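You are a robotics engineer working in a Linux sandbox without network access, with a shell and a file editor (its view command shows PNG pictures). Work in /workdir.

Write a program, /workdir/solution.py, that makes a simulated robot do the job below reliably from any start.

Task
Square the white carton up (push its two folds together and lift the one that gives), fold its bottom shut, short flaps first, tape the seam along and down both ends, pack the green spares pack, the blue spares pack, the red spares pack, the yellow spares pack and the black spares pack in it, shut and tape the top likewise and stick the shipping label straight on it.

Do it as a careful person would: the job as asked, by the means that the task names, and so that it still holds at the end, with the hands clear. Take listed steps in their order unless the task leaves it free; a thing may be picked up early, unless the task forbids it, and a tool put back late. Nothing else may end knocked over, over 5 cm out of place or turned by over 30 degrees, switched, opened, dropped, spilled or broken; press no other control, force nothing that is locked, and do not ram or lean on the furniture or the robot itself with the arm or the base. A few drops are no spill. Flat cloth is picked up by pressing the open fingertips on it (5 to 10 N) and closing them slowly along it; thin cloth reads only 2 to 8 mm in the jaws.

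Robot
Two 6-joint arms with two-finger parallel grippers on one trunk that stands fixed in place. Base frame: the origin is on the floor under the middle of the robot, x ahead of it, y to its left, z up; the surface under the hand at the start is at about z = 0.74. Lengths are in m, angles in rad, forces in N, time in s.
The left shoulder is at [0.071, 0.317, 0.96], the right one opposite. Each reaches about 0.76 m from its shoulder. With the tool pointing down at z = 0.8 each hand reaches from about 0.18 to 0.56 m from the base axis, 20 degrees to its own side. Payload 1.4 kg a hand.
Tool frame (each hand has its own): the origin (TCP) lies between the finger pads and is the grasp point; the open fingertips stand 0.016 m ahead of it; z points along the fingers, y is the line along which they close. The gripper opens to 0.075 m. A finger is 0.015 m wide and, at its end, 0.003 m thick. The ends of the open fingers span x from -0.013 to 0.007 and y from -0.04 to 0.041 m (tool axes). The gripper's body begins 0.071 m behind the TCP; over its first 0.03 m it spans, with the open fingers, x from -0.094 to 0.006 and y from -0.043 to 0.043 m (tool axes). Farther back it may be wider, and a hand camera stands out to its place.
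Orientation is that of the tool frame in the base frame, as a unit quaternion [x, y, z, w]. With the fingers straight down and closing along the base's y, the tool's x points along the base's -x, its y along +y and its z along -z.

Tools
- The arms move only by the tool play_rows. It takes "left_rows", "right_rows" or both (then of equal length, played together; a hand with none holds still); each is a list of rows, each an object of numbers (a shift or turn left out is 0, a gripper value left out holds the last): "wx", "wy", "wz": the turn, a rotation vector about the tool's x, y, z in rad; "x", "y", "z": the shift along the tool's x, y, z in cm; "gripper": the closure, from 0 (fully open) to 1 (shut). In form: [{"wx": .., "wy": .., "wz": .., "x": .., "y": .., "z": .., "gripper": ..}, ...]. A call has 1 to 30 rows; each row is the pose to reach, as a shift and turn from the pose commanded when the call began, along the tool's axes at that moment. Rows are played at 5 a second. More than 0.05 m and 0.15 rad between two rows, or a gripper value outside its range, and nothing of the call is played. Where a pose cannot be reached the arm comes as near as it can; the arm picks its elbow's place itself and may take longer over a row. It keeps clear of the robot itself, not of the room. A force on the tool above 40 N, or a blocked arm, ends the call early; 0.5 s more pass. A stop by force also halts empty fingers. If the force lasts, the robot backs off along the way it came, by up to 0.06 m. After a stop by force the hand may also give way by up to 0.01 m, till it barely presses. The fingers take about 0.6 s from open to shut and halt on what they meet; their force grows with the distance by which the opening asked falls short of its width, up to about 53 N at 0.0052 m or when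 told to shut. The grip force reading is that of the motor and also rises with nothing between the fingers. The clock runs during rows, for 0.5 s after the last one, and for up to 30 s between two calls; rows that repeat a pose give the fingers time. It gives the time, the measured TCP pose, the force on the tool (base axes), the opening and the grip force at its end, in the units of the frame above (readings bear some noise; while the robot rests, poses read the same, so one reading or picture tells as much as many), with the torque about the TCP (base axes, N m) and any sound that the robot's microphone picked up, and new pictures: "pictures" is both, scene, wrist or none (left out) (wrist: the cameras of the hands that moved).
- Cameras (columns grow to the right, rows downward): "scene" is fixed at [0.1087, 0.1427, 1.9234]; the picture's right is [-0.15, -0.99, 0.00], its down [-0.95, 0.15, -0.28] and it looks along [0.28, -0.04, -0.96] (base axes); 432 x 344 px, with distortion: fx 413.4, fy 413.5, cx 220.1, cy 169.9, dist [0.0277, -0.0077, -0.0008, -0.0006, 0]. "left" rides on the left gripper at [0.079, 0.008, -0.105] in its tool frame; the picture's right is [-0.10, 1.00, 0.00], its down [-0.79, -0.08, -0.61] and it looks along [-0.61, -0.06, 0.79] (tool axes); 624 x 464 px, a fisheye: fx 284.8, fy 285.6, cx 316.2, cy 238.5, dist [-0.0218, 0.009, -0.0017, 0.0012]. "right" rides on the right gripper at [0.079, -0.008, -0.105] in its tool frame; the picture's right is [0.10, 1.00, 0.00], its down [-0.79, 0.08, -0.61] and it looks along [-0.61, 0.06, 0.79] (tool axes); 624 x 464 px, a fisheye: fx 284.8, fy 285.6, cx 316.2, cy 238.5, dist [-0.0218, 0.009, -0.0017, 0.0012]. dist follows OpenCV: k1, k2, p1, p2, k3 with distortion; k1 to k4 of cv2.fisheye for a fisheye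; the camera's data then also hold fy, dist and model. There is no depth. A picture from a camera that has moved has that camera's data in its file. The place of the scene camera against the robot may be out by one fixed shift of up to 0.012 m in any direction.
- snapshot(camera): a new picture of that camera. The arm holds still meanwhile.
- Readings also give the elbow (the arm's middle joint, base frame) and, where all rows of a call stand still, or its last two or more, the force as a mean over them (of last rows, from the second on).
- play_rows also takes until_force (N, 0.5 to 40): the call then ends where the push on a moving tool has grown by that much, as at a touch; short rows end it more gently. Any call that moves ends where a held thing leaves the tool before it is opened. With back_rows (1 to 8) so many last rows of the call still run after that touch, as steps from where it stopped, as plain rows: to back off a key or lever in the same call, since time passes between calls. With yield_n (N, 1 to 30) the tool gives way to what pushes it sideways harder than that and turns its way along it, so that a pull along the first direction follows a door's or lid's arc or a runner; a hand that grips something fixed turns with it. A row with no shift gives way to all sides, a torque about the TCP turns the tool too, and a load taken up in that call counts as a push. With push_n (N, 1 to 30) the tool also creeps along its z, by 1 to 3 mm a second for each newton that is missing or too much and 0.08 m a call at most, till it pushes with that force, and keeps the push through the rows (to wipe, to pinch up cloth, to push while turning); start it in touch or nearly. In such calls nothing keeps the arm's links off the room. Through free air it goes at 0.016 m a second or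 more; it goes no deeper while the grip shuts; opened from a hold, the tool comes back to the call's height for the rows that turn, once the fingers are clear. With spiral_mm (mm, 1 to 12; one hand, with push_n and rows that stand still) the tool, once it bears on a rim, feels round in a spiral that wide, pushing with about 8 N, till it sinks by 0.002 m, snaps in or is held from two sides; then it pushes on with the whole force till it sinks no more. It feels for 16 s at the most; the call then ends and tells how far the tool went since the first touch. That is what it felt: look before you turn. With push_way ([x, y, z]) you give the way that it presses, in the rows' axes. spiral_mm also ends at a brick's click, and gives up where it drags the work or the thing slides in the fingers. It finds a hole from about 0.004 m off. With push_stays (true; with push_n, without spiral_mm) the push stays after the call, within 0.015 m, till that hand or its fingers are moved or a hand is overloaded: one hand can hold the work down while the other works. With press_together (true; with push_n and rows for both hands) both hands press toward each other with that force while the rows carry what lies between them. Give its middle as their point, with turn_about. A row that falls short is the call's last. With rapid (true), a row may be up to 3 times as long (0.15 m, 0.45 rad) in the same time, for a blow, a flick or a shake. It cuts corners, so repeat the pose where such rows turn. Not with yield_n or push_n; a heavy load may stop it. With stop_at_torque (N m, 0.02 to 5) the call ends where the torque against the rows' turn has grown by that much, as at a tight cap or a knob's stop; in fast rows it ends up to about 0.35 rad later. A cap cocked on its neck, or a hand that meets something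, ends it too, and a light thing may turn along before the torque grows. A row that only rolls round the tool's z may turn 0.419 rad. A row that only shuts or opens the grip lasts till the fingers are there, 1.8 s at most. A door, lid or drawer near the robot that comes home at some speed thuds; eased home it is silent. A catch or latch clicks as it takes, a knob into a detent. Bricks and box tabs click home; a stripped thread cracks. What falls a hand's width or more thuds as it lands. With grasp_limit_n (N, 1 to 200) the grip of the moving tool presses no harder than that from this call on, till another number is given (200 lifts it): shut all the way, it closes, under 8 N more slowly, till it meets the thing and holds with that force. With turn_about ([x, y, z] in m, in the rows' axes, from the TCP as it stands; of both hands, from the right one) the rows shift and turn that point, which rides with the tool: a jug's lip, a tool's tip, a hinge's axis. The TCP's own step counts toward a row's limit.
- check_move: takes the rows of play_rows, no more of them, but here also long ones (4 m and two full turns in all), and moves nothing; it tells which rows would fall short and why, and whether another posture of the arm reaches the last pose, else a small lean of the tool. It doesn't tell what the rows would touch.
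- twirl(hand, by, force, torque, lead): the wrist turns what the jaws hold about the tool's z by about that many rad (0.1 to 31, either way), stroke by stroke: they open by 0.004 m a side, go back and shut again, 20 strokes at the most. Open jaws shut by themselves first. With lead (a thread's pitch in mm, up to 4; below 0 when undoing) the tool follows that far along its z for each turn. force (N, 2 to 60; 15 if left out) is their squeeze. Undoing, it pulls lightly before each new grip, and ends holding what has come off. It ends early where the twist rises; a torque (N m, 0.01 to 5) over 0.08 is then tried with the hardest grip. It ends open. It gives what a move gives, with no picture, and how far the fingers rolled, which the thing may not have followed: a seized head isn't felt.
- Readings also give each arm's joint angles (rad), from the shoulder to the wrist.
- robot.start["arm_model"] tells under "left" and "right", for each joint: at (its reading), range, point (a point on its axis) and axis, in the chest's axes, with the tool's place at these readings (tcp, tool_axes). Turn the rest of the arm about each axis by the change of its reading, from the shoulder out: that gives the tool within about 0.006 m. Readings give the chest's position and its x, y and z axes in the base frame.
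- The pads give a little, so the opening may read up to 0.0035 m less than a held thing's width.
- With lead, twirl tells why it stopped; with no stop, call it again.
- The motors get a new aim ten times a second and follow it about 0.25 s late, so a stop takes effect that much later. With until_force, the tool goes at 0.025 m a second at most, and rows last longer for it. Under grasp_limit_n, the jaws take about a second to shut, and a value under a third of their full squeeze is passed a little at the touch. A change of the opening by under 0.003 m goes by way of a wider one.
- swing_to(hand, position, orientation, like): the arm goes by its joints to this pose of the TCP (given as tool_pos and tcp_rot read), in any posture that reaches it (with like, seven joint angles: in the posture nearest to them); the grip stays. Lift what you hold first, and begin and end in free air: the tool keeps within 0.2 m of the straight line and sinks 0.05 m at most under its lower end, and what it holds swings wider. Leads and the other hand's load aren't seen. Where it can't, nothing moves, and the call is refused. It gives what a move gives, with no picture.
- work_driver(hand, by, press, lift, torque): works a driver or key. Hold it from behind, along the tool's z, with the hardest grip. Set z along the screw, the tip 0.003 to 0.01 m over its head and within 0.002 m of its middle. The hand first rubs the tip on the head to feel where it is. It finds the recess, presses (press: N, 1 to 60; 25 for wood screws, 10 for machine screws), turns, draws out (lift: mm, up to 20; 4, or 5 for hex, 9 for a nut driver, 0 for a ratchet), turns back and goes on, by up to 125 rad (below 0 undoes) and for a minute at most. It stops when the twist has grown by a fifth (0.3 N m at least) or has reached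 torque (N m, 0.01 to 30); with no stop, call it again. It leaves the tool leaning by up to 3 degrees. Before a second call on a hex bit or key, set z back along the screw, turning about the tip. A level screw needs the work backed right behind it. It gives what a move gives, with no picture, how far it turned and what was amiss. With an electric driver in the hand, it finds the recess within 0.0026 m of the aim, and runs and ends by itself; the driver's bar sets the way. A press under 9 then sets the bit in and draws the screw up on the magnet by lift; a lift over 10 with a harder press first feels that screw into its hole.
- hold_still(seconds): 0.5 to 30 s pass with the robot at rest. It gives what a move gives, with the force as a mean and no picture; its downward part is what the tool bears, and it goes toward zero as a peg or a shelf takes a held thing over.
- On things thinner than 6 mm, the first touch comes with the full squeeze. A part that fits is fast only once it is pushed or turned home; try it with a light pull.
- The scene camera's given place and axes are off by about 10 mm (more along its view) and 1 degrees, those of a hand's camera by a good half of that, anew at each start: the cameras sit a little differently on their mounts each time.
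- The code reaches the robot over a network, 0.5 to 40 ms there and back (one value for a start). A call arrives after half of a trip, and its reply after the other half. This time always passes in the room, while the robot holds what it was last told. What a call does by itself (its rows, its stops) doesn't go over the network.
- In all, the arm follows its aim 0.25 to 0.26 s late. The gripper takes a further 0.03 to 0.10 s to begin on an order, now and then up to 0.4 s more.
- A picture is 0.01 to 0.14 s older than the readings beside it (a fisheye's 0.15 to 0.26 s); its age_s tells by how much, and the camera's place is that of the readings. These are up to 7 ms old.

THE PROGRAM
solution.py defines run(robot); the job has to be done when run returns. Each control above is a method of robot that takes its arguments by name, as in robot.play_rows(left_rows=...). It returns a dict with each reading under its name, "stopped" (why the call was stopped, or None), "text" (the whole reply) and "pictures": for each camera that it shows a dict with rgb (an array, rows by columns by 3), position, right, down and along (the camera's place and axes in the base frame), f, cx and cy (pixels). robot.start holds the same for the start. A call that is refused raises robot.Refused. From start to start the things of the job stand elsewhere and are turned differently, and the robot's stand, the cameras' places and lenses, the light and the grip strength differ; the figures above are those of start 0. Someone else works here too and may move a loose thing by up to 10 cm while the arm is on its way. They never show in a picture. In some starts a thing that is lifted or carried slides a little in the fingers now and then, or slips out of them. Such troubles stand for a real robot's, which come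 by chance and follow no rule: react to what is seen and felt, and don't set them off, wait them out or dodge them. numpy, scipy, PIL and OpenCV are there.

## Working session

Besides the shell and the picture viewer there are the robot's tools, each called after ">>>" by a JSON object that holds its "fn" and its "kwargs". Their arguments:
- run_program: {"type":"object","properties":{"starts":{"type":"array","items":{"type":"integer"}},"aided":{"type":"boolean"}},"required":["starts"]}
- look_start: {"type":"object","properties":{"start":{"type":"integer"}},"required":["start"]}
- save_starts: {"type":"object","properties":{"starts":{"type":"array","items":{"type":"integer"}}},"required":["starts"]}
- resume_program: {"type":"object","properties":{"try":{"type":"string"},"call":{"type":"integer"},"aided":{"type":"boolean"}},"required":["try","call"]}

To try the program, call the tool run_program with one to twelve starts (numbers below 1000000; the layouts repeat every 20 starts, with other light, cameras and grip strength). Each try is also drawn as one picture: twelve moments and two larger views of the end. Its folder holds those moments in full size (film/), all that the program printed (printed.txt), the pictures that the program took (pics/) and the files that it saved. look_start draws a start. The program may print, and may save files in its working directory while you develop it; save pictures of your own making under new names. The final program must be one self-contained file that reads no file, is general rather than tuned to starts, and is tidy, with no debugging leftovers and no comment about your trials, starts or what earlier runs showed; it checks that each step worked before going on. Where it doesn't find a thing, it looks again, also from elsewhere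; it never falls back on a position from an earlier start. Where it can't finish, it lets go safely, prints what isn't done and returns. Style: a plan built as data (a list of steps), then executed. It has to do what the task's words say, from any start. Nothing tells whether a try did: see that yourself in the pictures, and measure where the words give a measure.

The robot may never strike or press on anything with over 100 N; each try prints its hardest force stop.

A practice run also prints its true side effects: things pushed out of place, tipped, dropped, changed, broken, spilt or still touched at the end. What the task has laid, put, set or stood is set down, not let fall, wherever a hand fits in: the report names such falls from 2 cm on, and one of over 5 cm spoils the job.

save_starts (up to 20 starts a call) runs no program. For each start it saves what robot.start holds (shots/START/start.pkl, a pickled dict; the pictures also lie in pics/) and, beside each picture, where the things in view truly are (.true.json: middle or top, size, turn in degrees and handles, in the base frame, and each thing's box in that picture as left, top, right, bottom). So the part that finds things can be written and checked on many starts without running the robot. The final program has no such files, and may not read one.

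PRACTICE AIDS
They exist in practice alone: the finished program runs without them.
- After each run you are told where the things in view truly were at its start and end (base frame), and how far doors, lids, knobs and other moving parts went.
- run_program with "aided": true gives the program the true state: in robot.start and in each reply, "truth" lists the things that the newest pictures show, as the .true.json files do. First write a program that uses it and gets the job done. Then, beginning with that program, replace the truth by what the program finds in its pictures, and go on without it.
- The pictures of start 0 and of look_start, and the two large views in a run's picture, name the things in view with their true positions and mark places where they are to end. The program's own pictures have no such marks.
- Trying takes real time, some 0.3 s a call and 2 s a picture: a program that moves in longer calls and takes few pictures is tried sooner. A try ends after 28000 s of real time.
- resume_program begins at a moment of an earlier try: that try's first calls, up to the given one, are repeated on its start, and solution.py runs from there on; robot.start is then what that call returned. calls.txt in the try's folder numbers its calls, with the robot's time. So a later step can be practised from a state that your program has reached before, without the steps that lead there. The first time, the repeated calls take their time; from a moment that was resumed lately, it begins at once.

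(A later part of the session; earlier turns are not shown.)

```bash
cd /workdir; cat src/l_carton.py
```

```text
from k_table import *

CLAMP, SPRUNG, TAPED = 8, SPRING * 90, 0.85
TAPE_TRIALS = 0, 0.006, -0.006


def stands_at(job, station, within):
    return job.carton.off(job.layout.stations[station]) < within


def find_tube(job):
    """Find the carton at whatever slant its end walls have; gives that slant."""
    frame = job.carton.frame
    job.eyes.find_carton(others=[Carton(frame)] + [Carton(frame, "tube", slant) for slant in range(10, 106, 5)])
    return job.carton.slant


def back_up(job, style, right_goal):
    """Set the left fingertips beside their fold, just over the table as they feel it; gives that height."""
    left, frame, slant = job.left, job.carton.frame, job.carton.slant
    job.eyes.confirm_carton(*job.arms)
    job.move({left: [backing(frame, slant, 0.008, 0.003, style, push=-UP * force) for force in (0, 4, 8)], job.right: right_goal}, speed=0.05, rest=1)
    level = left.where(left.goal.point)[2] - TABLE + 0.0025
    if level > 0.009:
        raise Trouble("the left fingertips have not got down beside the fold")
    job.move({left: backing(frame, slant, 0.008, level, style)})
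    return level


def squeeze(job, pose, frame, level, styles, way):
    """Push the two folds toward each other, through a list of slants and forces."""
    pushes = [(slant, unit([0, 0.12, 0.004] - lifted_fold(slant)) * force) for slant, force in way]
    job.move({job.left: [backing(frame, slant, 0, level + 0.013 * ramp(slant, 40, 70), styles[0], push=-Y * push[1]) for slant, push in pushes],
              job.right: [pose(frame, slant, 0, 0, styles[1], push=push) for slant, push in pushes]}, speed=0.04)


def draw_out(job, end):
    """Slide the flat carton to another place beneath the fingertips of both hands."""
    drag, ways = 2.5 * unit(end.frame.p - job.carton.frame.p), {}
    for arm, along in zip(job.arms, (0.09, -0.25)):
        spots = [carton.frame([0.035, along, 0.008]) for carton in (job.carton, end)]
        keys = lambda style: [dabbing(arm, spot, style, *key, grip=1) for spot in spots for key in ((0.04, 0), (0.003, 0), (0, 6))]
        over, down, start, away, up, stop = keys(*job.planner.choose(arm, "slide the flat carton", zip(DAB_STYLES), keys, touch=["carton"], width=0))
        ways[arm] = [over, down, start, start.but(push=start.push + drag), stop.but(push=stop.push + drag), stop, up, away]
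    job.go({arm: way.pop(0) for arm, way in ways.items()})
    job.eyes.confirm_carton(*job.arms)
    job.move(ways, speed=0.05)
    job.things["carton"] = end


def pry_open(job):
    """Push the folds of the flat carton together till the right one gives, and lift it."""
    left, right = job.arms
    first = find_tube(job)
    if first >= 15:
        return
    if not stands_at(job, "pry", 0.04):
        draw_out(job, job.layout.stations["pry"].but())
        first = find_tube(job)
    frame = job.carton.frame
    styles = [job.layout.style(knack, Carton(frame)) for knack in (BACK, PRY)]
    job.go({left: backing(frame, first, 0.008, 0.05, styles[0], grip=1), right: prying(frame, 2, 0.015, 0.05, styles[1], grip=1)})
    level = back_up(job, styles[0], prying(frame, 2, 0.015, 0, styles[1]))
    for way in ([(2, 2), (2, 6)], [(5, 14), (5, 27)], [(8, 27), (15, 18), (25, 12), (40, 8), (60, 6)]):
        squeeze(job, prying, frame, level, styles, way)
    gave = job.reached(0.022, right)
    if gave:
        squeeze(job, prying, frame, level, styles, [(75, 5)])
        job.rig.wait(CREASE_TIME / 2)
    squeeze(job, prying, frame, level, styles, [(55, 4), (40, 4), (25, 2), (10, 0)])
    job.move({left: backing(frame, 10, 0.015, 0.03, styles[0]), right: prying(frame, 10, 0.025, 0.01, styles[1])}, speed=0.05)
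    if not gave:
        raise Trouble("the fold does not give")
    job.things["carton"] = Carton(frame, "tube", 25)


def square_up(job):
    """Open the carton and bend it past square, so that it springs back to square."""
    left, right = job.arms
    pry_open(job)
    first = find_tube(job) - 3
    if first < 10:
        raise Trouble("the carton has fallen flat again")
    frame = job.carton.frame
    styles = [job.layout.style(knack, Carton(frame)) for knack in (BACK, LIFT_FOLD)]
    job.go({left: backing(frame, first, 0.008, 0.05, styles[0], grip=1), right: bending(frame, first, 0.03, 0.03, styles[1], grip=0.4)})
    level = back_up(job, styles[0], bending(frame, first, 0, 0, styles[1]))
    job.rig.grip(0.72, right)
    squeeze(job, bending, frame, level, styles, [(slant, 5) for slant in np.linspace(first, max(first, 65), 4)])
    frame = job.layout.stations["square"].frame
    job.things["carton"] = Carton(frame, "tube", 100)
    squeeze(job, bending, frame, level, [(0, 0)] * 2, [(80, 4), (95, 4)])
    job.move({right: bending(frame, 100, push=[0, 2, -8])}, speed=0.04)
    job.check_reached("the lifted fold is not between the right fingers", 0.009, right)
    job.move({left: backing(frame, 95, 0.04, 0.04)})
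    job.rest(left)
    job.move({right: [bending(frame, slant, push=[0, 2, -8]) for slant in (115, job.overbend)]}, speed=0.06)
    job.rig.wait(CREASE_TIME + 1)
    way = [bending(frame, slant, 0.015, 0.02) for slant in np.linspace(job.overbend + 5, 65, 7)]
    job.move({right: way + [bending(frame, 65, 0.06, 0.04)]}, speed=0.04)
    lack = 90 - find_tube(job)
    job.overbend = min(job.overbend + lack, 142)
    if not -12 < lack < 7:
        raise Trouble("the carton does not stay square")


def clamp(job, slopes):
    middle = job.carton.middle
    job.go({arm: clamping(arm, middle, slope, 0.03, grip=0.2) for arm, slope in slopes.items()})
    job.eyes.confirm_carton(*job.arms)
    job.move({arm: [clamping(arm, middle, slope, 0, force) for force in (0, CLAMP)] for arm, slope in slopes.items()}, speed=0.04)


def unclamp(job, carton, slopes):
    job.things["carton"] = carton
    job.move({arm: [clamping(arm, carton.middle, slope, *key) for key in ((0, CLAMP), (0.03, 0))] for arm, slope in slopes.items()}, speed=0.04)


def locate(job, *others):
    """Find the carton as it should be or as one of the others; till its bottom is taped it may be out of square."""
    carton = job.carton
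    if carton.stance == "on flaps" and len(carton.raised()) == 4:
        others += tuple(carton.but(slant=90 + skew, frame=carton.frame.then(R=rz(-rad(skew)))) for skew in (5, -5, 10, -10, 16, -16))
    return job.eyes.find_carton(others=others)


def tip_over(job, stance, station):
    """Lift the carton between both hands and give it a quarter turn forward."""
    start, end = job.carton, Carton(job.layout.stations[station].frame, stance)
    if job.retrying:
        locate(job, end)
        start = job.carton
    if start.stance == stance:
        return
    corners = start.middle.local(start.frame(start.solids[0]))
    clamp(job, dict.fromkeys(job.arms, TURN_FROM))
    way = []
    for share in np.linspace(0, 1, 7):
        height = 0.012 - (corners @ ry(share * np.pi / 2)[2]).min()
        way.append((start.frame.toward(end.frame, share).then(UP * height), TURN_FROM + share * (TURN_TO - TURN_FROM)))
    job.move({arm: [clamping(arm, middle, slope, 0, CLAMP) for middle, slope in way] for arm in job.arms}, speed=0.1, spin=0.45)
    unclamp(job, end, dict.fromkeys(job.arms, TURN_TO))
    locate(job, start.but(frame=end.frame))
    if job.carton.stance != stance:
        raise Trouble("the carton has not turned over")


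def slide(job, station, turn=0):
    """Slide the carton to another place between both hands."""
    if job.retrying:
        locate(job)
    start, end = job.carton, job.carton.but(frame=job.layout.stations[station].frame.then(R=rz(rad(turn))))

    def room(arm, slope):
        return min(job.planner.rate(arm, [clamping(arm, carton.middle, slope, *key) for key in ((0.03, 0), (0, 2 * CLAMP))],
                                    job.planner.gauge(arm, ["carton"], {**job.things, "carton": carton}, (), width=0.06)) for carton in (start, end))

    slopes = {arm: max(SLIDING_SLOPES, key=lambda slope: min(room(arm, slope), 0.008)) for arm in job.arms}
    clamp(job, slopes)
    drag = 1.5 * unit(end.frame.p - start.frame.p)
    job.move({arm: [clamping(arm, carton.middle, slope).but(push=drag - carton.frame.R[:, 1] * arm.side * 2 * CLAMP) for carton in (start, end)]
              for arm, slope in slopes.items()}, speed=0.05, rest=2)
    unclamp(job, end, slopes)
    locate(job)
    if not stands_at(job, station, 0.025):
        raise Trouble("the carton has not got to its place")


def shift(job, station):
    """Carry the open carton by its short flaps to another place, which also sets it square."""
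    if job.retrying:
        locate(job)
    start = job.carton
    end = start.but(frame=job.layout.stations[station].frame, slant=90)
    job.go({arm: hoisting(arm, start, 0.055, grip=0.35) for arm in job.arms})
    job.eyes.confirm_carton(*job.arms)
    job.move({arm: hoisting(arm, start) for arm in job.arms}, speed=0.08)
    job.rig.grip(1, *job.arms)
    if min(arm.width for arm in job.arms) < 0.001:
        raise Trouble("a short flap is not between the fingers")
    job.things["carton"] = end
    job.move({arm: [hoisting(arm, carton, 0.01, push=UP) for carton in (start, end)] + [hoisting(arm, end)] for arm in job.arms}, speed=0.06)
    job.rig.grip(0.6, *job.arms)
    job.move({arm: hoisting(arm, end, 0.055) for arm in job.arms}, speed=0.1)
    locate(job)
    if abs(job.carton.slant - 90) > 6 or not stands_at(job, station, 0.02):
        raise Trouble("the carton does not stand square at its place")


def fetch_back(job, station):
    """On a second try, look for the carton anew and bring it back if it has strayed."""
    if job.retrying:
        locate(job)
        if not stands_at(job, station, 0.02):
            (shift if len(job.carton.raised()) == 4 else slide)(job, station)


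def fold_short_flaps(job, station, bend):
    """Bend both short flaps in past level, so that they spring back to about level."""
    fetch_back(job, station)
    top = job.carton.top
    job.go({arm: folding(arm, top, 0, 0.035, grip=1) for arm in job.arms})
    job.eyes.confirm_carton(*job.arms)
    job.move({arm: [folding(arm, top, 0, 0.015)] + [folding(arm, top, angle, 0, 2) for angle in (*range(15, 121, 15), bend)] for arm in job.arms}, speed=0.04)
    job.carton.flaps.update(left=SPRING * bend, right=SPRING * bend)
    gave = job.reached(0.02, *job.arms)
    job.rig.wait(CREASE_TIME if gave else 0.5)
    job.move({arm: [folding(arm, top, angle) for angle in range(115, 39, -15)] + [folding(arm, top, 35, 0.035)] for arm in job.arms}, speed=0.04)
    if not gave:
        raise Trouble("the short flaps do not give")
    locate(job)


def fold_long_flap(job, flap):
    """Bend a long flap in with the left hand and crease it with the right, which first holds the short flaps down."""
    left, right = job.arms
    carton, top = job.carton, job.carton.top
    style, rests_at = job.layout.style(PINCH[flap]), carton.flaps[flap]
    pinch = lambda *where, **more: pinching(left, top, flap, style, *where, **more)
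    if flap == "far":
        job.go({right: sinking(right, top, 0.11, -0.01, grip=0.67), left: pinch(rests_at, 0.07, grip=0.3)})
        job.eyes.confirm_carton(*job.arms)
        job.move({right: [sinking(right, top, 0.05, -0.01), sinking(right, top, 0.04), sinking(right, top, force=2)]}, speed=0.06)
    else:
        job.go({left: pinch(rests_at, 0.07, grip=0.3)})
    job.move({left: [pinch(rests_at), pinch(max(rests_at, PINCH_FROM))]}, speed=0.08)
    job.rig.grip(1, left)
    if left.width < 0.001:
        carton.flaps[flap] = 25 - min(rests_at, 25)
        raise Trouble(f"the {flap} flap is not in the left hand")
    job.move({left: [pinch(angle) for angle in np.linspace(rests_at, 52, 4)[1:]]}, speed=0.05)
    carton.flaps[flap] = 25
    if flap == "far":
        job.move({right: sinking(right, top, 0.085)}, speed=0.08)
        job.move({right: creasing(right, top, flap, 80, 0.05, grip=1), left: pinch(58, push=-2 * UP)}, by_joints=True, speed=0.1)
    elif right.goal.push.any():
        job.move({right: creasing(right, top, "far", 90, 0.065)}, speed=0.08)
    else:
        job.go({right: creasing(right, top, "far", 90, 0.065, grip=1)})
    job.move({right: creasing(right, top, flap, 80, 0.045), left: pinch(81, push=-2 * UP)}, speed=0.08)
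    job.move({right: [creasing(right, top, flap, 80, 0.005), creasing(right, top, flap, 80, 0, 6)]}, speed=0.06)
    job.move({left: pinch(80, 0, 0.003, grip=0.85)}, rest=2)
    job.move({left: pinch(80, 0.05, 0.003)}, speed=0.08)
    job.move({right: creasing(right, top, flap, 90, 0, 12)}, speed=0.05)
    job.check_down(f"the {flap} flap does not lie flat", 0.01, right)
    carton.flaps[flap] = SPRUNG


def hold_seam(job):
    """Press both creased long flaps shut with the left hand."""
    left, right = job.arms
    top = job.carton.top
    job.go({left: straddling(left, top, 0.065, grip=0)})
    job.move({left: [straddling(left, top, up, force) for up, force in ((0.035, 0), (0.02, 7), (0, 12))]}, speed=0.04)
    job.move({left: straddling(left, top, 0, 22), right: right.goal.but(UP * 0.04, push=np.zeros(3))}, speed=0.05)
    job.check_down("the long flaps do not stay shut", 0.005, left)
    job.carton.flaps = dict.fromkeys(FLAP_WAYS, 90)


def fold_long_flaps(job, station):
    """Fold and crease the long flaps, and leave the left hand holding them shut."""
    fetch_back(job, station)
    for flap in PINCH:
        if job.carton.flaps[flap] < SPRUNG:
            fold_long_flap(job, flap)
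    hold_seam(job)


def stand_by(job, style, gun_goals):
    """Take the left hand out of the tape gun's way."""
    swept = np.vstack([job.planner.posed(job.right, goal) for goal in gun_goals])
    waiting = lambda *spot: [dabbing(job.left, np.array(spot), style, grip=1)]
    spot = job.planner.choose(job.left, "wait", product((0.4, 0.33, 0.26), (0.35, 0.45, 0.55), (1.0, 0.94)), waiting, partner=swept)
    job.go({job.left: waiting(*spot)[0]})


def anchor_style(job):
    """The way of holding the carton down that leaves most room for the right arm, as the gun is now aimed."""
    swept = np.vstack([job.planner.posed(job.right, goal) for goal in taping(job.carton, TAPE_ON[-1:] + TAPE_DOWN, job.tape_aside)])
    styles, keys = ANCHOR.styles, lambda *style: ANCHOR.keys(job.left, job.carton, *style)
    for step in (1, 0.7, 0.4, 0):
        style = job.planner.choose(job.left, ANCHOR.what, styles, keys, touch=["carton"], partner=swept, width=0)
        styles = style + step * np.array(list(product((0, 1, -1), repeat=4))) * [0.014, 3, 6, 16]
    return style


def roll(job, way, **pace):
    """Run the gun along a way, while the left hand bears against its push."""
    goals, brace = taping(job.carton, way, job.tape_aside), job.left.goal
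    job.move({job.right: goals, job.left: [brace.but(push=brace.push * UP - 0.6 * goal.push * [1, 1, 0]) for goal in goals]}, **pace)


def aim_gun(job, way, trial):
    """At the end of a way, see how far the roller is off the seam, and allow for that from here on."""
    name, gun, _ = job.held[job.right]
    job.check_grip(job.right, name, gun.width)
    offset = job.eyes.roller_offset(job.left, way[-1][0])
    job.gun_doubted = way is TAPE_SIGHT and not job.gun_doubted and (offset is None or abs(offset) > 0.035)
    if job.gun_doubted:
        job.right.burden = np.r_[job.right.burden, taping_grasp(job.carton.stance, -0.1).inverse().balls(gun.balls())]
        raise Trouble("the tape gun has turned in the fingers")
    job.tape_aside += trial - (offset or 0)
    job.hold(job.right, name, gun, taping_grasp(job.carton.stance, job.tape_aside))


def in_gun_reach(job, margin):
    return min(map(job.right.margin, taping(job.carton, TAPE_START + TAPE_UP + TAPE_DOWN + TAPE_CUT))) > margin


def is_taped(job):
    """Look, if need be also from farther round its ends, whether the carton's seam is taped."""
    share = job.eyes.taped(locate(job))
    if share <= TAPED:
        with suppress(Trouble):
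            share = job.eyes.taped(job.eyes.look(job.arms, job.carton.top.p, 0.3, 45, 50, HALF_LENGTH))
    return share > TAPED


def run_gun(job, station):
    """Run the tape gun up the right end, along the seam and down the left end, while the left hand holds the carton."""
    left, right = job.arms
    job.eyes.find_carton([right])
    carton, top = job.carton, job.carton.top
    if not in_gun_reach(job, -0.04):
        raise Trouble("the carton has crept out of the tape gun's reach")
    job.take(right, "gun", taping_grasp(carton.stance))
    job.tape_aside, trial = 0, TAPE_TRIALS[job.tape_runs.count(station) % len(TAPE_TRIALS)]
    job.go({right: taping(carton, TAPE_SIGHT)[0]}, speed=0.16)
    job.move({right: taping(carton, TAPE_SIGHT)[1]}, speed=0.08, rest=2)
    aim_gun(job, TAPE_SIGHT, trial)
    job.move({right: taping(carton, TAPE_START, job.tape_aside)}, speed=0.08, rest=1)
    roll(job, TAPE_STICK, speed=0.04, rest=3)
    roll(job, TAPE_UP, speed=0.03)
    if not job.reached(0.03, right):
        roll(job, TAPE_UP[3:4], speed=0.08)
        raise Trouble("the tape gun does not roll along the seam")
    aim_gun(job, TAPE_UP, trial)
    along, *style = anchor_style(job)
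    over, *anchor = anchoring(left, carton, along, *style)
    job.move({left: [straddling(left, top, 0.03), straddling(left, top, 0.04, out=0.14)]}, speed=0.08)
    stand_by(job, style, taping(carton, [(0.08, 0.014, lean, 0, 0) for lean in np.linspace(30, -70, 7)]))
    job.move({right: taping(carton, TAPE_ON, job.tape_aside)}, speed=0.05)
    job.go({left: over})
    job.move({left: anchor}, speed=0.04)
    roll(job, TAPE_DOWN + TAPE_EASE, speed=0.02)
    job.move({left: over}, speed=0.04)
    stand_by(job, style, taping(carton, TAPE_EASE + TAPE_CUT))
    job.move({right: taping(carton, TAPE_CUT, job.tape_aside)}, speed=0.05)
    job.tape_runs.append(station)
    job.put(right)


def tape_seam(job, station):
    """See that the seam gets taped; on a second try, first bring the gun and the carton back to their places."""
    if job.retrying:
        locate(job)
        ready = bring_gun(job, job.gun_place, 0.15)
        if not (stands_at(job, station, 0.025) and in_gun_reach(job, 0.04)):
            slide(job, station, 4)
        if not (ready or bring_gun(job, job.gun_place)):
            ready_gun(job)
        if is_taped(job):
            job.carton.flaps.update(far=90, near=90)
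            return
        hold_seam(job)
    try:
        run_gun(job, station)
        if not is_taped(job):
            raise Trouble("the tape does not cover the seam and both ends")
    except Trouble:
        job.carton.flaps.update(far=SPRUNG, near=SPRUNG)
        raise
```

```bash
cd /workdir; cat src/b_rig.py src/n_run.py; cat w/dry2.py
```

```text
from a_base import *

STIFFNESS = np.array([250.0, 250.0, 250.0, 12.0, 12.0, 10.0])
STICTION = rad([0.08, 0.2, 0.2, 0.45, 0.55, 0.45])
NOTHING = np.zeros((0, 4))
JAWS = 0.075


def opening(closure):
    return JAWS * (1 - closure)


def closure_for(width):
    return float(np.clip(1 - width / JAWS, 0, 1))


class Trouble(Exception):
    """A step did not come out as it should."""


class Goal:
    """A tool pose, given by where a point of the tool is to be, with the push it gives there and the closure."""

    def __init__(self, spot, R, point=(0, 0, 0), push=(0, 0, 0), grip=None):
        self.spot, self.R, self.grip = np.array(spot, float), R, grip
        self.point, self.push = np.array(point, float), np.array(push, float)
        self.p = self.spot - R @ self.point

    def but(self, shift=(0, 0, 0), **changes):
        return Goal(**{"spot": self.spot + shift, "R": self.R, "point": self.point, "push": self.push, **changes})

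    def toward(self, other, share):
        mix = lambda a, b: a + share * (b - a)
        return Goal(mix(self.p + self.R @ other.point, other.spot), self.R @ turned(share * rotvec(self.R.T @ other.R)),
                    other.point, mix(self.push, other.push), other.grip)


class Arm:
    """One arm: how its readings are off, what it carries, what it was last told and in what postures it came too near the body."""

    def __init__(self, hand, reply):
        self.hand, self.side = hand, SIDE[hand]
        self.errors = np.zeros(15)
        self.load, self.burden = None, NOTHING
        self.drag = np.zeros(6)
        self.read(reply)
        self.told, self.astray, self.refused = None, True, []
        self.aim = self.q
        self.goal = Goal(*self.pose())
        camera, (p, R) = reply["pictures"][hand], self.reading
        self.eye = R.T @ (camera["position"] - p), R.T @ axes(camera["along"], camera["right"])

    def read(self, reply):
        self.reading = np.array(reply[self.hand + "_tool_pos"]), Rot.from_quat(reply[self.hand + "_tcp_rot"]).as_matrix()
        self.q = joints_for(self.hand, *self.reading)[0]
        self.width = reply[self.hand + "_gripper_width"]

    def pose(self, q=None, errors=None):
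        """Where the tool truly is at these motor angles."""
        errors = self.errors if errors is None else errors
        P, R = arm_points(self.hand, (self.q if q is None else q) + errors[:6])
        return P[4] + errors[6:9], R

    def camera(self, q, errors=None):
        errors = self.errors if errors is None else errors
        p, R = self.pose(q, errors)
        return p + R @ (self.eye[0] + errors[9:12]), R @ self.eye[1] @ turned(errors[12:])

    def where(self, point=TIP):
        p, R = self.pose()
        return p + R @ point

    def motors(self, goal):
        """Motor angles for a goal, and their least margin to a limit."""
        q, spare = joints_for(self.hand, goal.p - self.errors[6:9], goal.R)
        q = q - self.errors[:6]
        return q, min(np.min(q - Q_LOW), np.min(Q_HIGH - q), spare)

    def margin(self, goal):
        return self.motors(goal)[1]

    def strain(self, q, goal):
        """How far the joints give under the load and a goal's push."""
        torque = joint_torques(self.hand, q + self.errors[:6], goal.point, goal.push)
        if self.load:
            torque = torque + joint_torques(self.hand, q + self.errors[:6], self.load[1], UP * self.load[0])
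        return torque / STIFFNESS

    def order(self, goal):
        """The pose to ask for, so that the soft joints come to rest at the goal."""
        q, margin = self.motors(goal)
        if margin < -0.06:
            raise Trouble(f"the {self.hand} hand does not reach {goal.spot.round(3)}")
        self.drag = np.clip(self.drag + 3 * (q - self.aim), -STICTION, STICTION)
        self.aim = q
        P, R = arm_points(self.hand, np.clip(q + self.strain(q, goal) + self.drag, Q_LOW - 0.01, Q_HIGH + 0.01))
        return P[4], R


def subdivided(start, steps):
    """These steps (a pose for each arm), with more in between where one is too long for a row."""
    rows = []
    for before, now in zip([start] + steps, steps):
        n = int(1 + max(max(np.linalg.norm(now[arm].p - before[arm].p) / 0.049, np.linalg.norm(rotvec(before[arm].R.T @ now[arm].R)) / 0.147) for arm in now))
        rows += [{arm: before[arm].toward(now[arm], (i + 1) / n) for arm in now} for i in range(n)]
    return rows


class Rig:
    """Both arms, moved by goals in the base frame."""

    def __init__(self, robot):
        self.robot, self.last, self.settled = robot, robot.start, True
        self.left, self.right = self.arms = [Arm(hand, robot.start) for hand in SIDE]

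    def other(self, arm):
        return self.right if arm is self.left else self.left

    def note(self, reply):
        """Take in a reply; gives the row at which card merely slid out from between the fingers, which is no trouble."""
        self.last, self.settled = reply, False
        why = reply["stopped"] or "".join(re.findall(r"the arm would meet [^;]*", reply["text"])[:1])
        for arm in self.arms:
            arm.read(reply)
            short = f"{arm.hand} hand out of reach" in reply["text"]
            arm.astray |= bool(why) or short
            arm.refused += [arm.q] * (short and "body" in why)
        slip = re.search(r"(\d*) \((\w+) hand\): the held thing left", why)
        if slip and not getattr(self, slip[2]).load:
            return max(int(slip[1] or 1), 1)
        if why:
            for arm in self.arms:
                arm.told, arm.aim, arm.goal = None, arm.q, Goal(*arm.pose())
            raise Trouble("the move was stopped: " + why)

    def regain(self, arms):
        """Rows start from the pose last commanded: where that is not known, command the one last told outright, or else the present one."""
        for arm in self.arms[::-1] * 4:
            if arm.astray and (arm.told or arm in arms):
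                poses = [arm.told] * bool(arm.told) + [(arm.reading[0] + UP * 0.002, arm.reading[1])]
                arm.told, arm.astray = arm.reading, False
                for p, R in poses:
                    with suppress(self.robot.Refused):
                        self.note(self.robot.swing_to(hand=arm.hand, position=p.tolist(), orientation=Rot.from_matrix(R).as_quat().tolist()))
                        arm.told = p, R
                        break

    def between(self, arm, a, b, share, by_joints):
        goal = a.toward(b, share)
        if by_joints and share < 1:
            qa, qb = arm.motors(a)[0], arm.motors(b)[0]
            p, R = arm.pose(qa + share * (qb - qa))
            goal = Goal(p + R @ goal.point, R, goal.point, goal.push, goal.grip)
        return goal

    def move(self, goals, speed=0.15, spin=0.65, by_joints=False, rest=0, **options):
        """Take each arm through its goals, all arms in step."""
        goals = {arm: [arm.goal] + (g if isinstance(g, list) else [g]) for arm, g in goals.items()}
        paths = {arm: [] for arm in goals}
        for k in range(1, max(map(len, goals.values()))):
            legs = {arm: (g[min(k - 1, len(g) - 1)], g[min(k, len(g) - 1)]) for arm, g in goals.items()}
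            seconds = 0.2
            for arm, leg in legs.items():
                probe = [self.between(arm, *leg, share, by_joints) for share in np.linspace(0, 1, 7 if by_joints else 2)]
                for a, b in zip(probe, probe[1:]):
                    seconds = max(seconds, (len(probe) - 1) * max(np.linalg.norm(b.p - a.p) / speed, np.linalg.norm(rotvec(a.R.T @ b.R)) / spin))
            n = int(np.ceil(5 * seconds - 1e-6))
            for arm, leg in legs.items():
                paths[arm] += [self.between(arm, *leg, (i + 1) / n, by_joints) for i in range(n)]
        self.play({arm: path + path[-1:] * rest for arm, path in paths.items()}, **options)

    def play(self, paths, **options):
        """Play goals as rows."""
        self.regain(paths)
        steps = [{arm: Goal(*arm.order(goal), grip=goal.grip) for arm, goal in zip(paths, goals)} for goals in zip(*paths.values())]
        steps = subdivided({arm: Goal(*arm.told) for arm in paths}, steps)
        while steps:
            rows = {arm.hand + "_rows": [] for arm in paths}
            count = 0
            for step in steps[:30]:
                turns = {arm: rotvec(arm.told[1].T @ step[arm].R) for arm in paths}
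                if max(map(np.linalg.norm, turns.values())) > 2.6:
                    break
                count += 1
                for arm, goal in step.items():
                    values = [*(100 * arm.told[1].T @ (goal.p - arm.told[0])), *turns[arm]] + [goal.grip] * (goal.grip is not None)
                    rows[arm.hand + "_rows"].append(dict(zip(("x", "y", "z", "wx", "wy", "wz", "gripper"), map(float, values))))
            count = self.note(self.robot.play_rows(**rows, **options)) or count
            for arm, goal in steps[count - 1].items():
                arm.told = goal.p, goal.R
            self.regain(paths)
            steps = subdivided({arm: Goal(*arm.told) for arm in paths}, steps[count:])
        for arm, path in paths.items():
            arm.goal = path[-1].but()

    def wait(self, seconds):
        self.note(self.robot.hold_still(seconds=seconds))
        self.settled = True

    def settle(self):
        if not self.settled:
            self.wait(0.5)

    def grip(self, closure, *arms, **options):
        self.play({arm: [arm.goal.but(grip=closure)] for arm in arms}, **options)
from m_label import *

PLAN = [
    ("find the carton", calibrate),
    ("find the other things", survey),
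    ("lay the tape gun ready", ready_gun),
    ("move the packs out of the way", make_room),
    ("square the carton up", square_up),
    ("turn the carton bottom up", tip_over, "on flaps", "turn"),
    ("move the carton to where its bottom is shut", shift, "bottom"),
    ("fold the short bottom flaps", fold_short_flaps, "bottom", 132),
    ("fold the long bottom flaps", fold_long_flaps, "bottom"),
    ("tape the bottom", tape_seam, "bottom"),
    ("lay the carton on its side", tip_over, "on side", "pack"),
    ("stand the carton on its bottom", tip_over, "upright", "pack"),
    *[(f"pack the {colour} spares pack", stow, colour) for colour in PACKS],
    ("move the carton to where its top is shut", shift, "top"),
    ("fold the short top flaps", fold_short_flaps, "top", 124),
    ("fold the long top flaps", fold_long_flaps, "top"),
    ("tape the top", tape_seam, "top"),
    ("move the carton to where it is labelled", slide, "label"),
    ("peel the shipping label off its feeder", take_label),
    ("lay the shipping label on the carton", lay_label),
    ("press the shipping label down", press_label),
    ("put the tape gun back", return_gun),
    ("take the hands clear", Job.let_go),
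]
ATTEMPTS = 8


def attempt(job, action, *arguments):
    """Tells whether an action went through; whatever stops it, the hands must still be got clear."""
    try:
        action(job, *arguments)
    except Exception as trouble:
        print(f"Trouble: {trouble}.")
        return False
    return True


def run(robot):
    job = Job(robot)
    for number, (what, *step) in enumerate(PLAN):
        for tries in range(ATTEMPTS):
            job.retrying = tries > 0
            if attempt(job, *step):
                break
            any(attempt(job, recover) for _ in range(ATTEMPTS))
        else:
            print("Not done: " + "; ".join(what for what, *_ in PLAN[number:]) + ".")
            return
    print("The carton is packed, taped and labelled.")
"""dry run of the whole plan on surveyed layouts: dry2.py [-v] layouts..."""
import sys; sys.path[:0]=['/workdir/src','/workdir/w']
import os; os.environ['OMP_NUM_THREADS']=os.environ['OPENBLAS_NUM_THREADS']='1'
from dev2 import *
class Echo:
    class Refused(Exception): pass
    def __init__(s,start): s.start=start; s.r=dict(start); s.n=0
    def play_rows(s,**kw):
        for h in SIDE:
            for w in kw.get(h+'_rows',[]):
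                rows=kw[h+'_rows']
                if 'gripper' in w:
                    t=[f.f_locals['thing'].width for f,_ in traceback.walk_stack(sys._getframe()) if f.f_code.co_name=='take']
                    s.r[h+'_gripper_width']=max(opening(w['gripper']),t[0] if t else .0003 if 'label' in where() else .002)
        s.r['clock']+=len(rows)/5+.5; s.n+=1; return dict(s.r,stopped=None,heard='rip, snap')
    def swing_to(s,**k): return dict(s.r,stopped=None)
    def hold_still(s,seconds): s.r["clock"]+=seconds; return dict(s.r,stopped=None)
def read(a,r):
    if not hasattr(a,'aim'): return read0(a,r)
    a.q=a.aim; a.width=r[a.hand+'_gripper_width']
read0=Arm.read; Arm.read=read
Eyes.view=lambda e,a:None; Eyes.spot=lambda *a,**k:20; g_eyes.overturned=lambda n:[]; Eyes.misfit=lambda *a:0; Eyes.match_carton=lambda e,v,c,s:(99+(c.slant=={2:2,25:25}.get(e.things['carton'].slant,90)),c)
for n,v in(('taped',1),('label_slant',0),('roller_offset',0)): setattr(Eyes,n,lambda *a,v=v,**k:v)
play0=Rig.play
def play(g,paths,**k):
    P=J.planner
    for a,path in paths.items():
        hard=TRUNK+[b for n,t in J.things.items() if n!='carton' and not(where().split(':')[0] in('take','put','draw_near','peel_label','stow') and np.linalg.norm(t.frame.p[:2]-path[-1].p[:2])<.07+.1*('draw' in where() or 'label' in where())) for b in t.boxes()]
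        for i,G in list(enumerate(path))[::-2]:
            o=g.other(a); B=P.posed(a,G); C=Carton(J.carton.frame,J.carton.stance,shut=90) if 'carton' in J.things else None
            for kind,v,lim in(('m',a.margin(G),.04),('hit',box_gaps(B[2:],hard).min(),.008),('arms',ball_gaps(B,P.posed(o,paths[o][i] if o in paths else None)).min(),.006),('box',box_gaps(np.delete(B[:PALM_END],FINGERS,0)[2:],J.carton.boxes()).min() if where().split(':')[0] not in('tip_over','squeeze','stow','shift','unclamp','fold_short_flaps') else 1,.004),('table',(np.delete(B[:PALM_END],FINGERS,0)@[0,0,1,-1]).min()-TABLE,.008)):
                k_=(where(),a.hand[0]*(kind!='arms'),kind)
                if v<low.get(k_,lim): low[k_]=round(float(v),3)
    play0(g,paths,**k)
Rig.play=play
def setup(i):
    global J,low
    L=pickle.load(open('/workdir/w/layouts.pkl','rb'))[i]; E=Echo(pickle.load(open(f'/workdir/shots/{i}/start.pkl','rb'))); J=Job(E); low={}
    for n,p in L.items(): J.things[n]=t=Carton(None) if n=='carton' else make_pack(n) if n in PACKS else globals()['make_'+n](); t.frame=standing(*p)
    J.gun_home=J.things['gun'].frame
    return J,E
def draw(J):
    im=np.full((450,750,3),255,np.uint8); px=lambda p:np.int32(np.c_[(.8-p[:,1])*500,(.95-p[:,0])*500])
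    for b,c in zip(J.layout.reserved,px(J.layout.reserved)): cv2.circle(im,c.tolist(),int(b[3]*500),(230,230,230),-1)
    cv2.polylines(im,[cv2.convexHull(px(J.things['table'].frame(block([*2*HALF_TABLE,0]))))],1,(0,150,0))
    col={'green':(0,160,0),'blue':(255,0,0),'red':(0,0,255),'yellow':(0,200,200),'gun':(0,100,255)}
    for n,t in J.things.items():
        for f,w in((t.frame,2),(J.first[n],1)):
            for s in (Carton(None) if n=='carton' and w==1 else t).solids: cv2.polylines(im,[cv2.convexHull(px(f(s)))],1,col.get(n,(0,0,0)),w)
    return im
def one(i):
    J,E=setup(i); o=f'{i}:'; t0=time.time(); J.first={n:t.frame for n,t in J.things.items()}; what='stations'; im=None
    try:
        J.rest(*J.arms); J.layout.choose_stations(); J.layout.choose_station('label',{'gun':J.things['gun']},[label_knack(J.things['feeder'])])
        for k,(what,action,*args) in list(enumerate(PLAN))[2:]:
            t=time.time(); c=E.r['clock']; action(J,*args)
            if '-v' in sys.argv or time.time()-t>15: o+=f' [{k} {time.time()-t:.0f}s sim {E.r["clock"]-c:.0f}]'
            if action is make_room: im=draw(J); G=J.things['gun']; o+=' '.join(f'{n[0]}({c.frame.p[0]*100:.0f},{c.frame.p[1]*100:.0f},{np.degrees(c.frame.yaw):.0f})' for n,c in [*J.layout.stations.items(),('G',G)])+' spare %.3f'%J.layout.spare(G)
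        o+=' DONE'
    except Exception as e: o+=f'\n   FAIL {what}: {e!r} '+str([f'{f.name}:{f.lineno}' for f in traceback.extract_tb(sys.exc_info()[2])][1:5])
    cv2.imwrite(f'/tmp/lay{i:02d}.png',draw(J) if im is None else im)
    return o+f' sim {E.r["clock"]:.0f} calls {E.n} cpu {time.time()-t0:.0f}\n   '+'; '.join(f'{" ".join(k)} {v}' for k,v in low.items() if v<(.02 if k[2]=='m' else .004) and 'fold_long_flap:2' not in k[0]+k[2][:0] or k[2]=='m' and v<.02)
if __name__=='__main__':
    from multiprocessing import Pool
    ids=[int(a) for a in sys.argv[1:] if a[0]!='-'] or sorted(pickle.load(open('/workdir/w/layouts.pkl','rb')))
    for r in Pool(2).imap(one,ids): print(r,flush=True)
```

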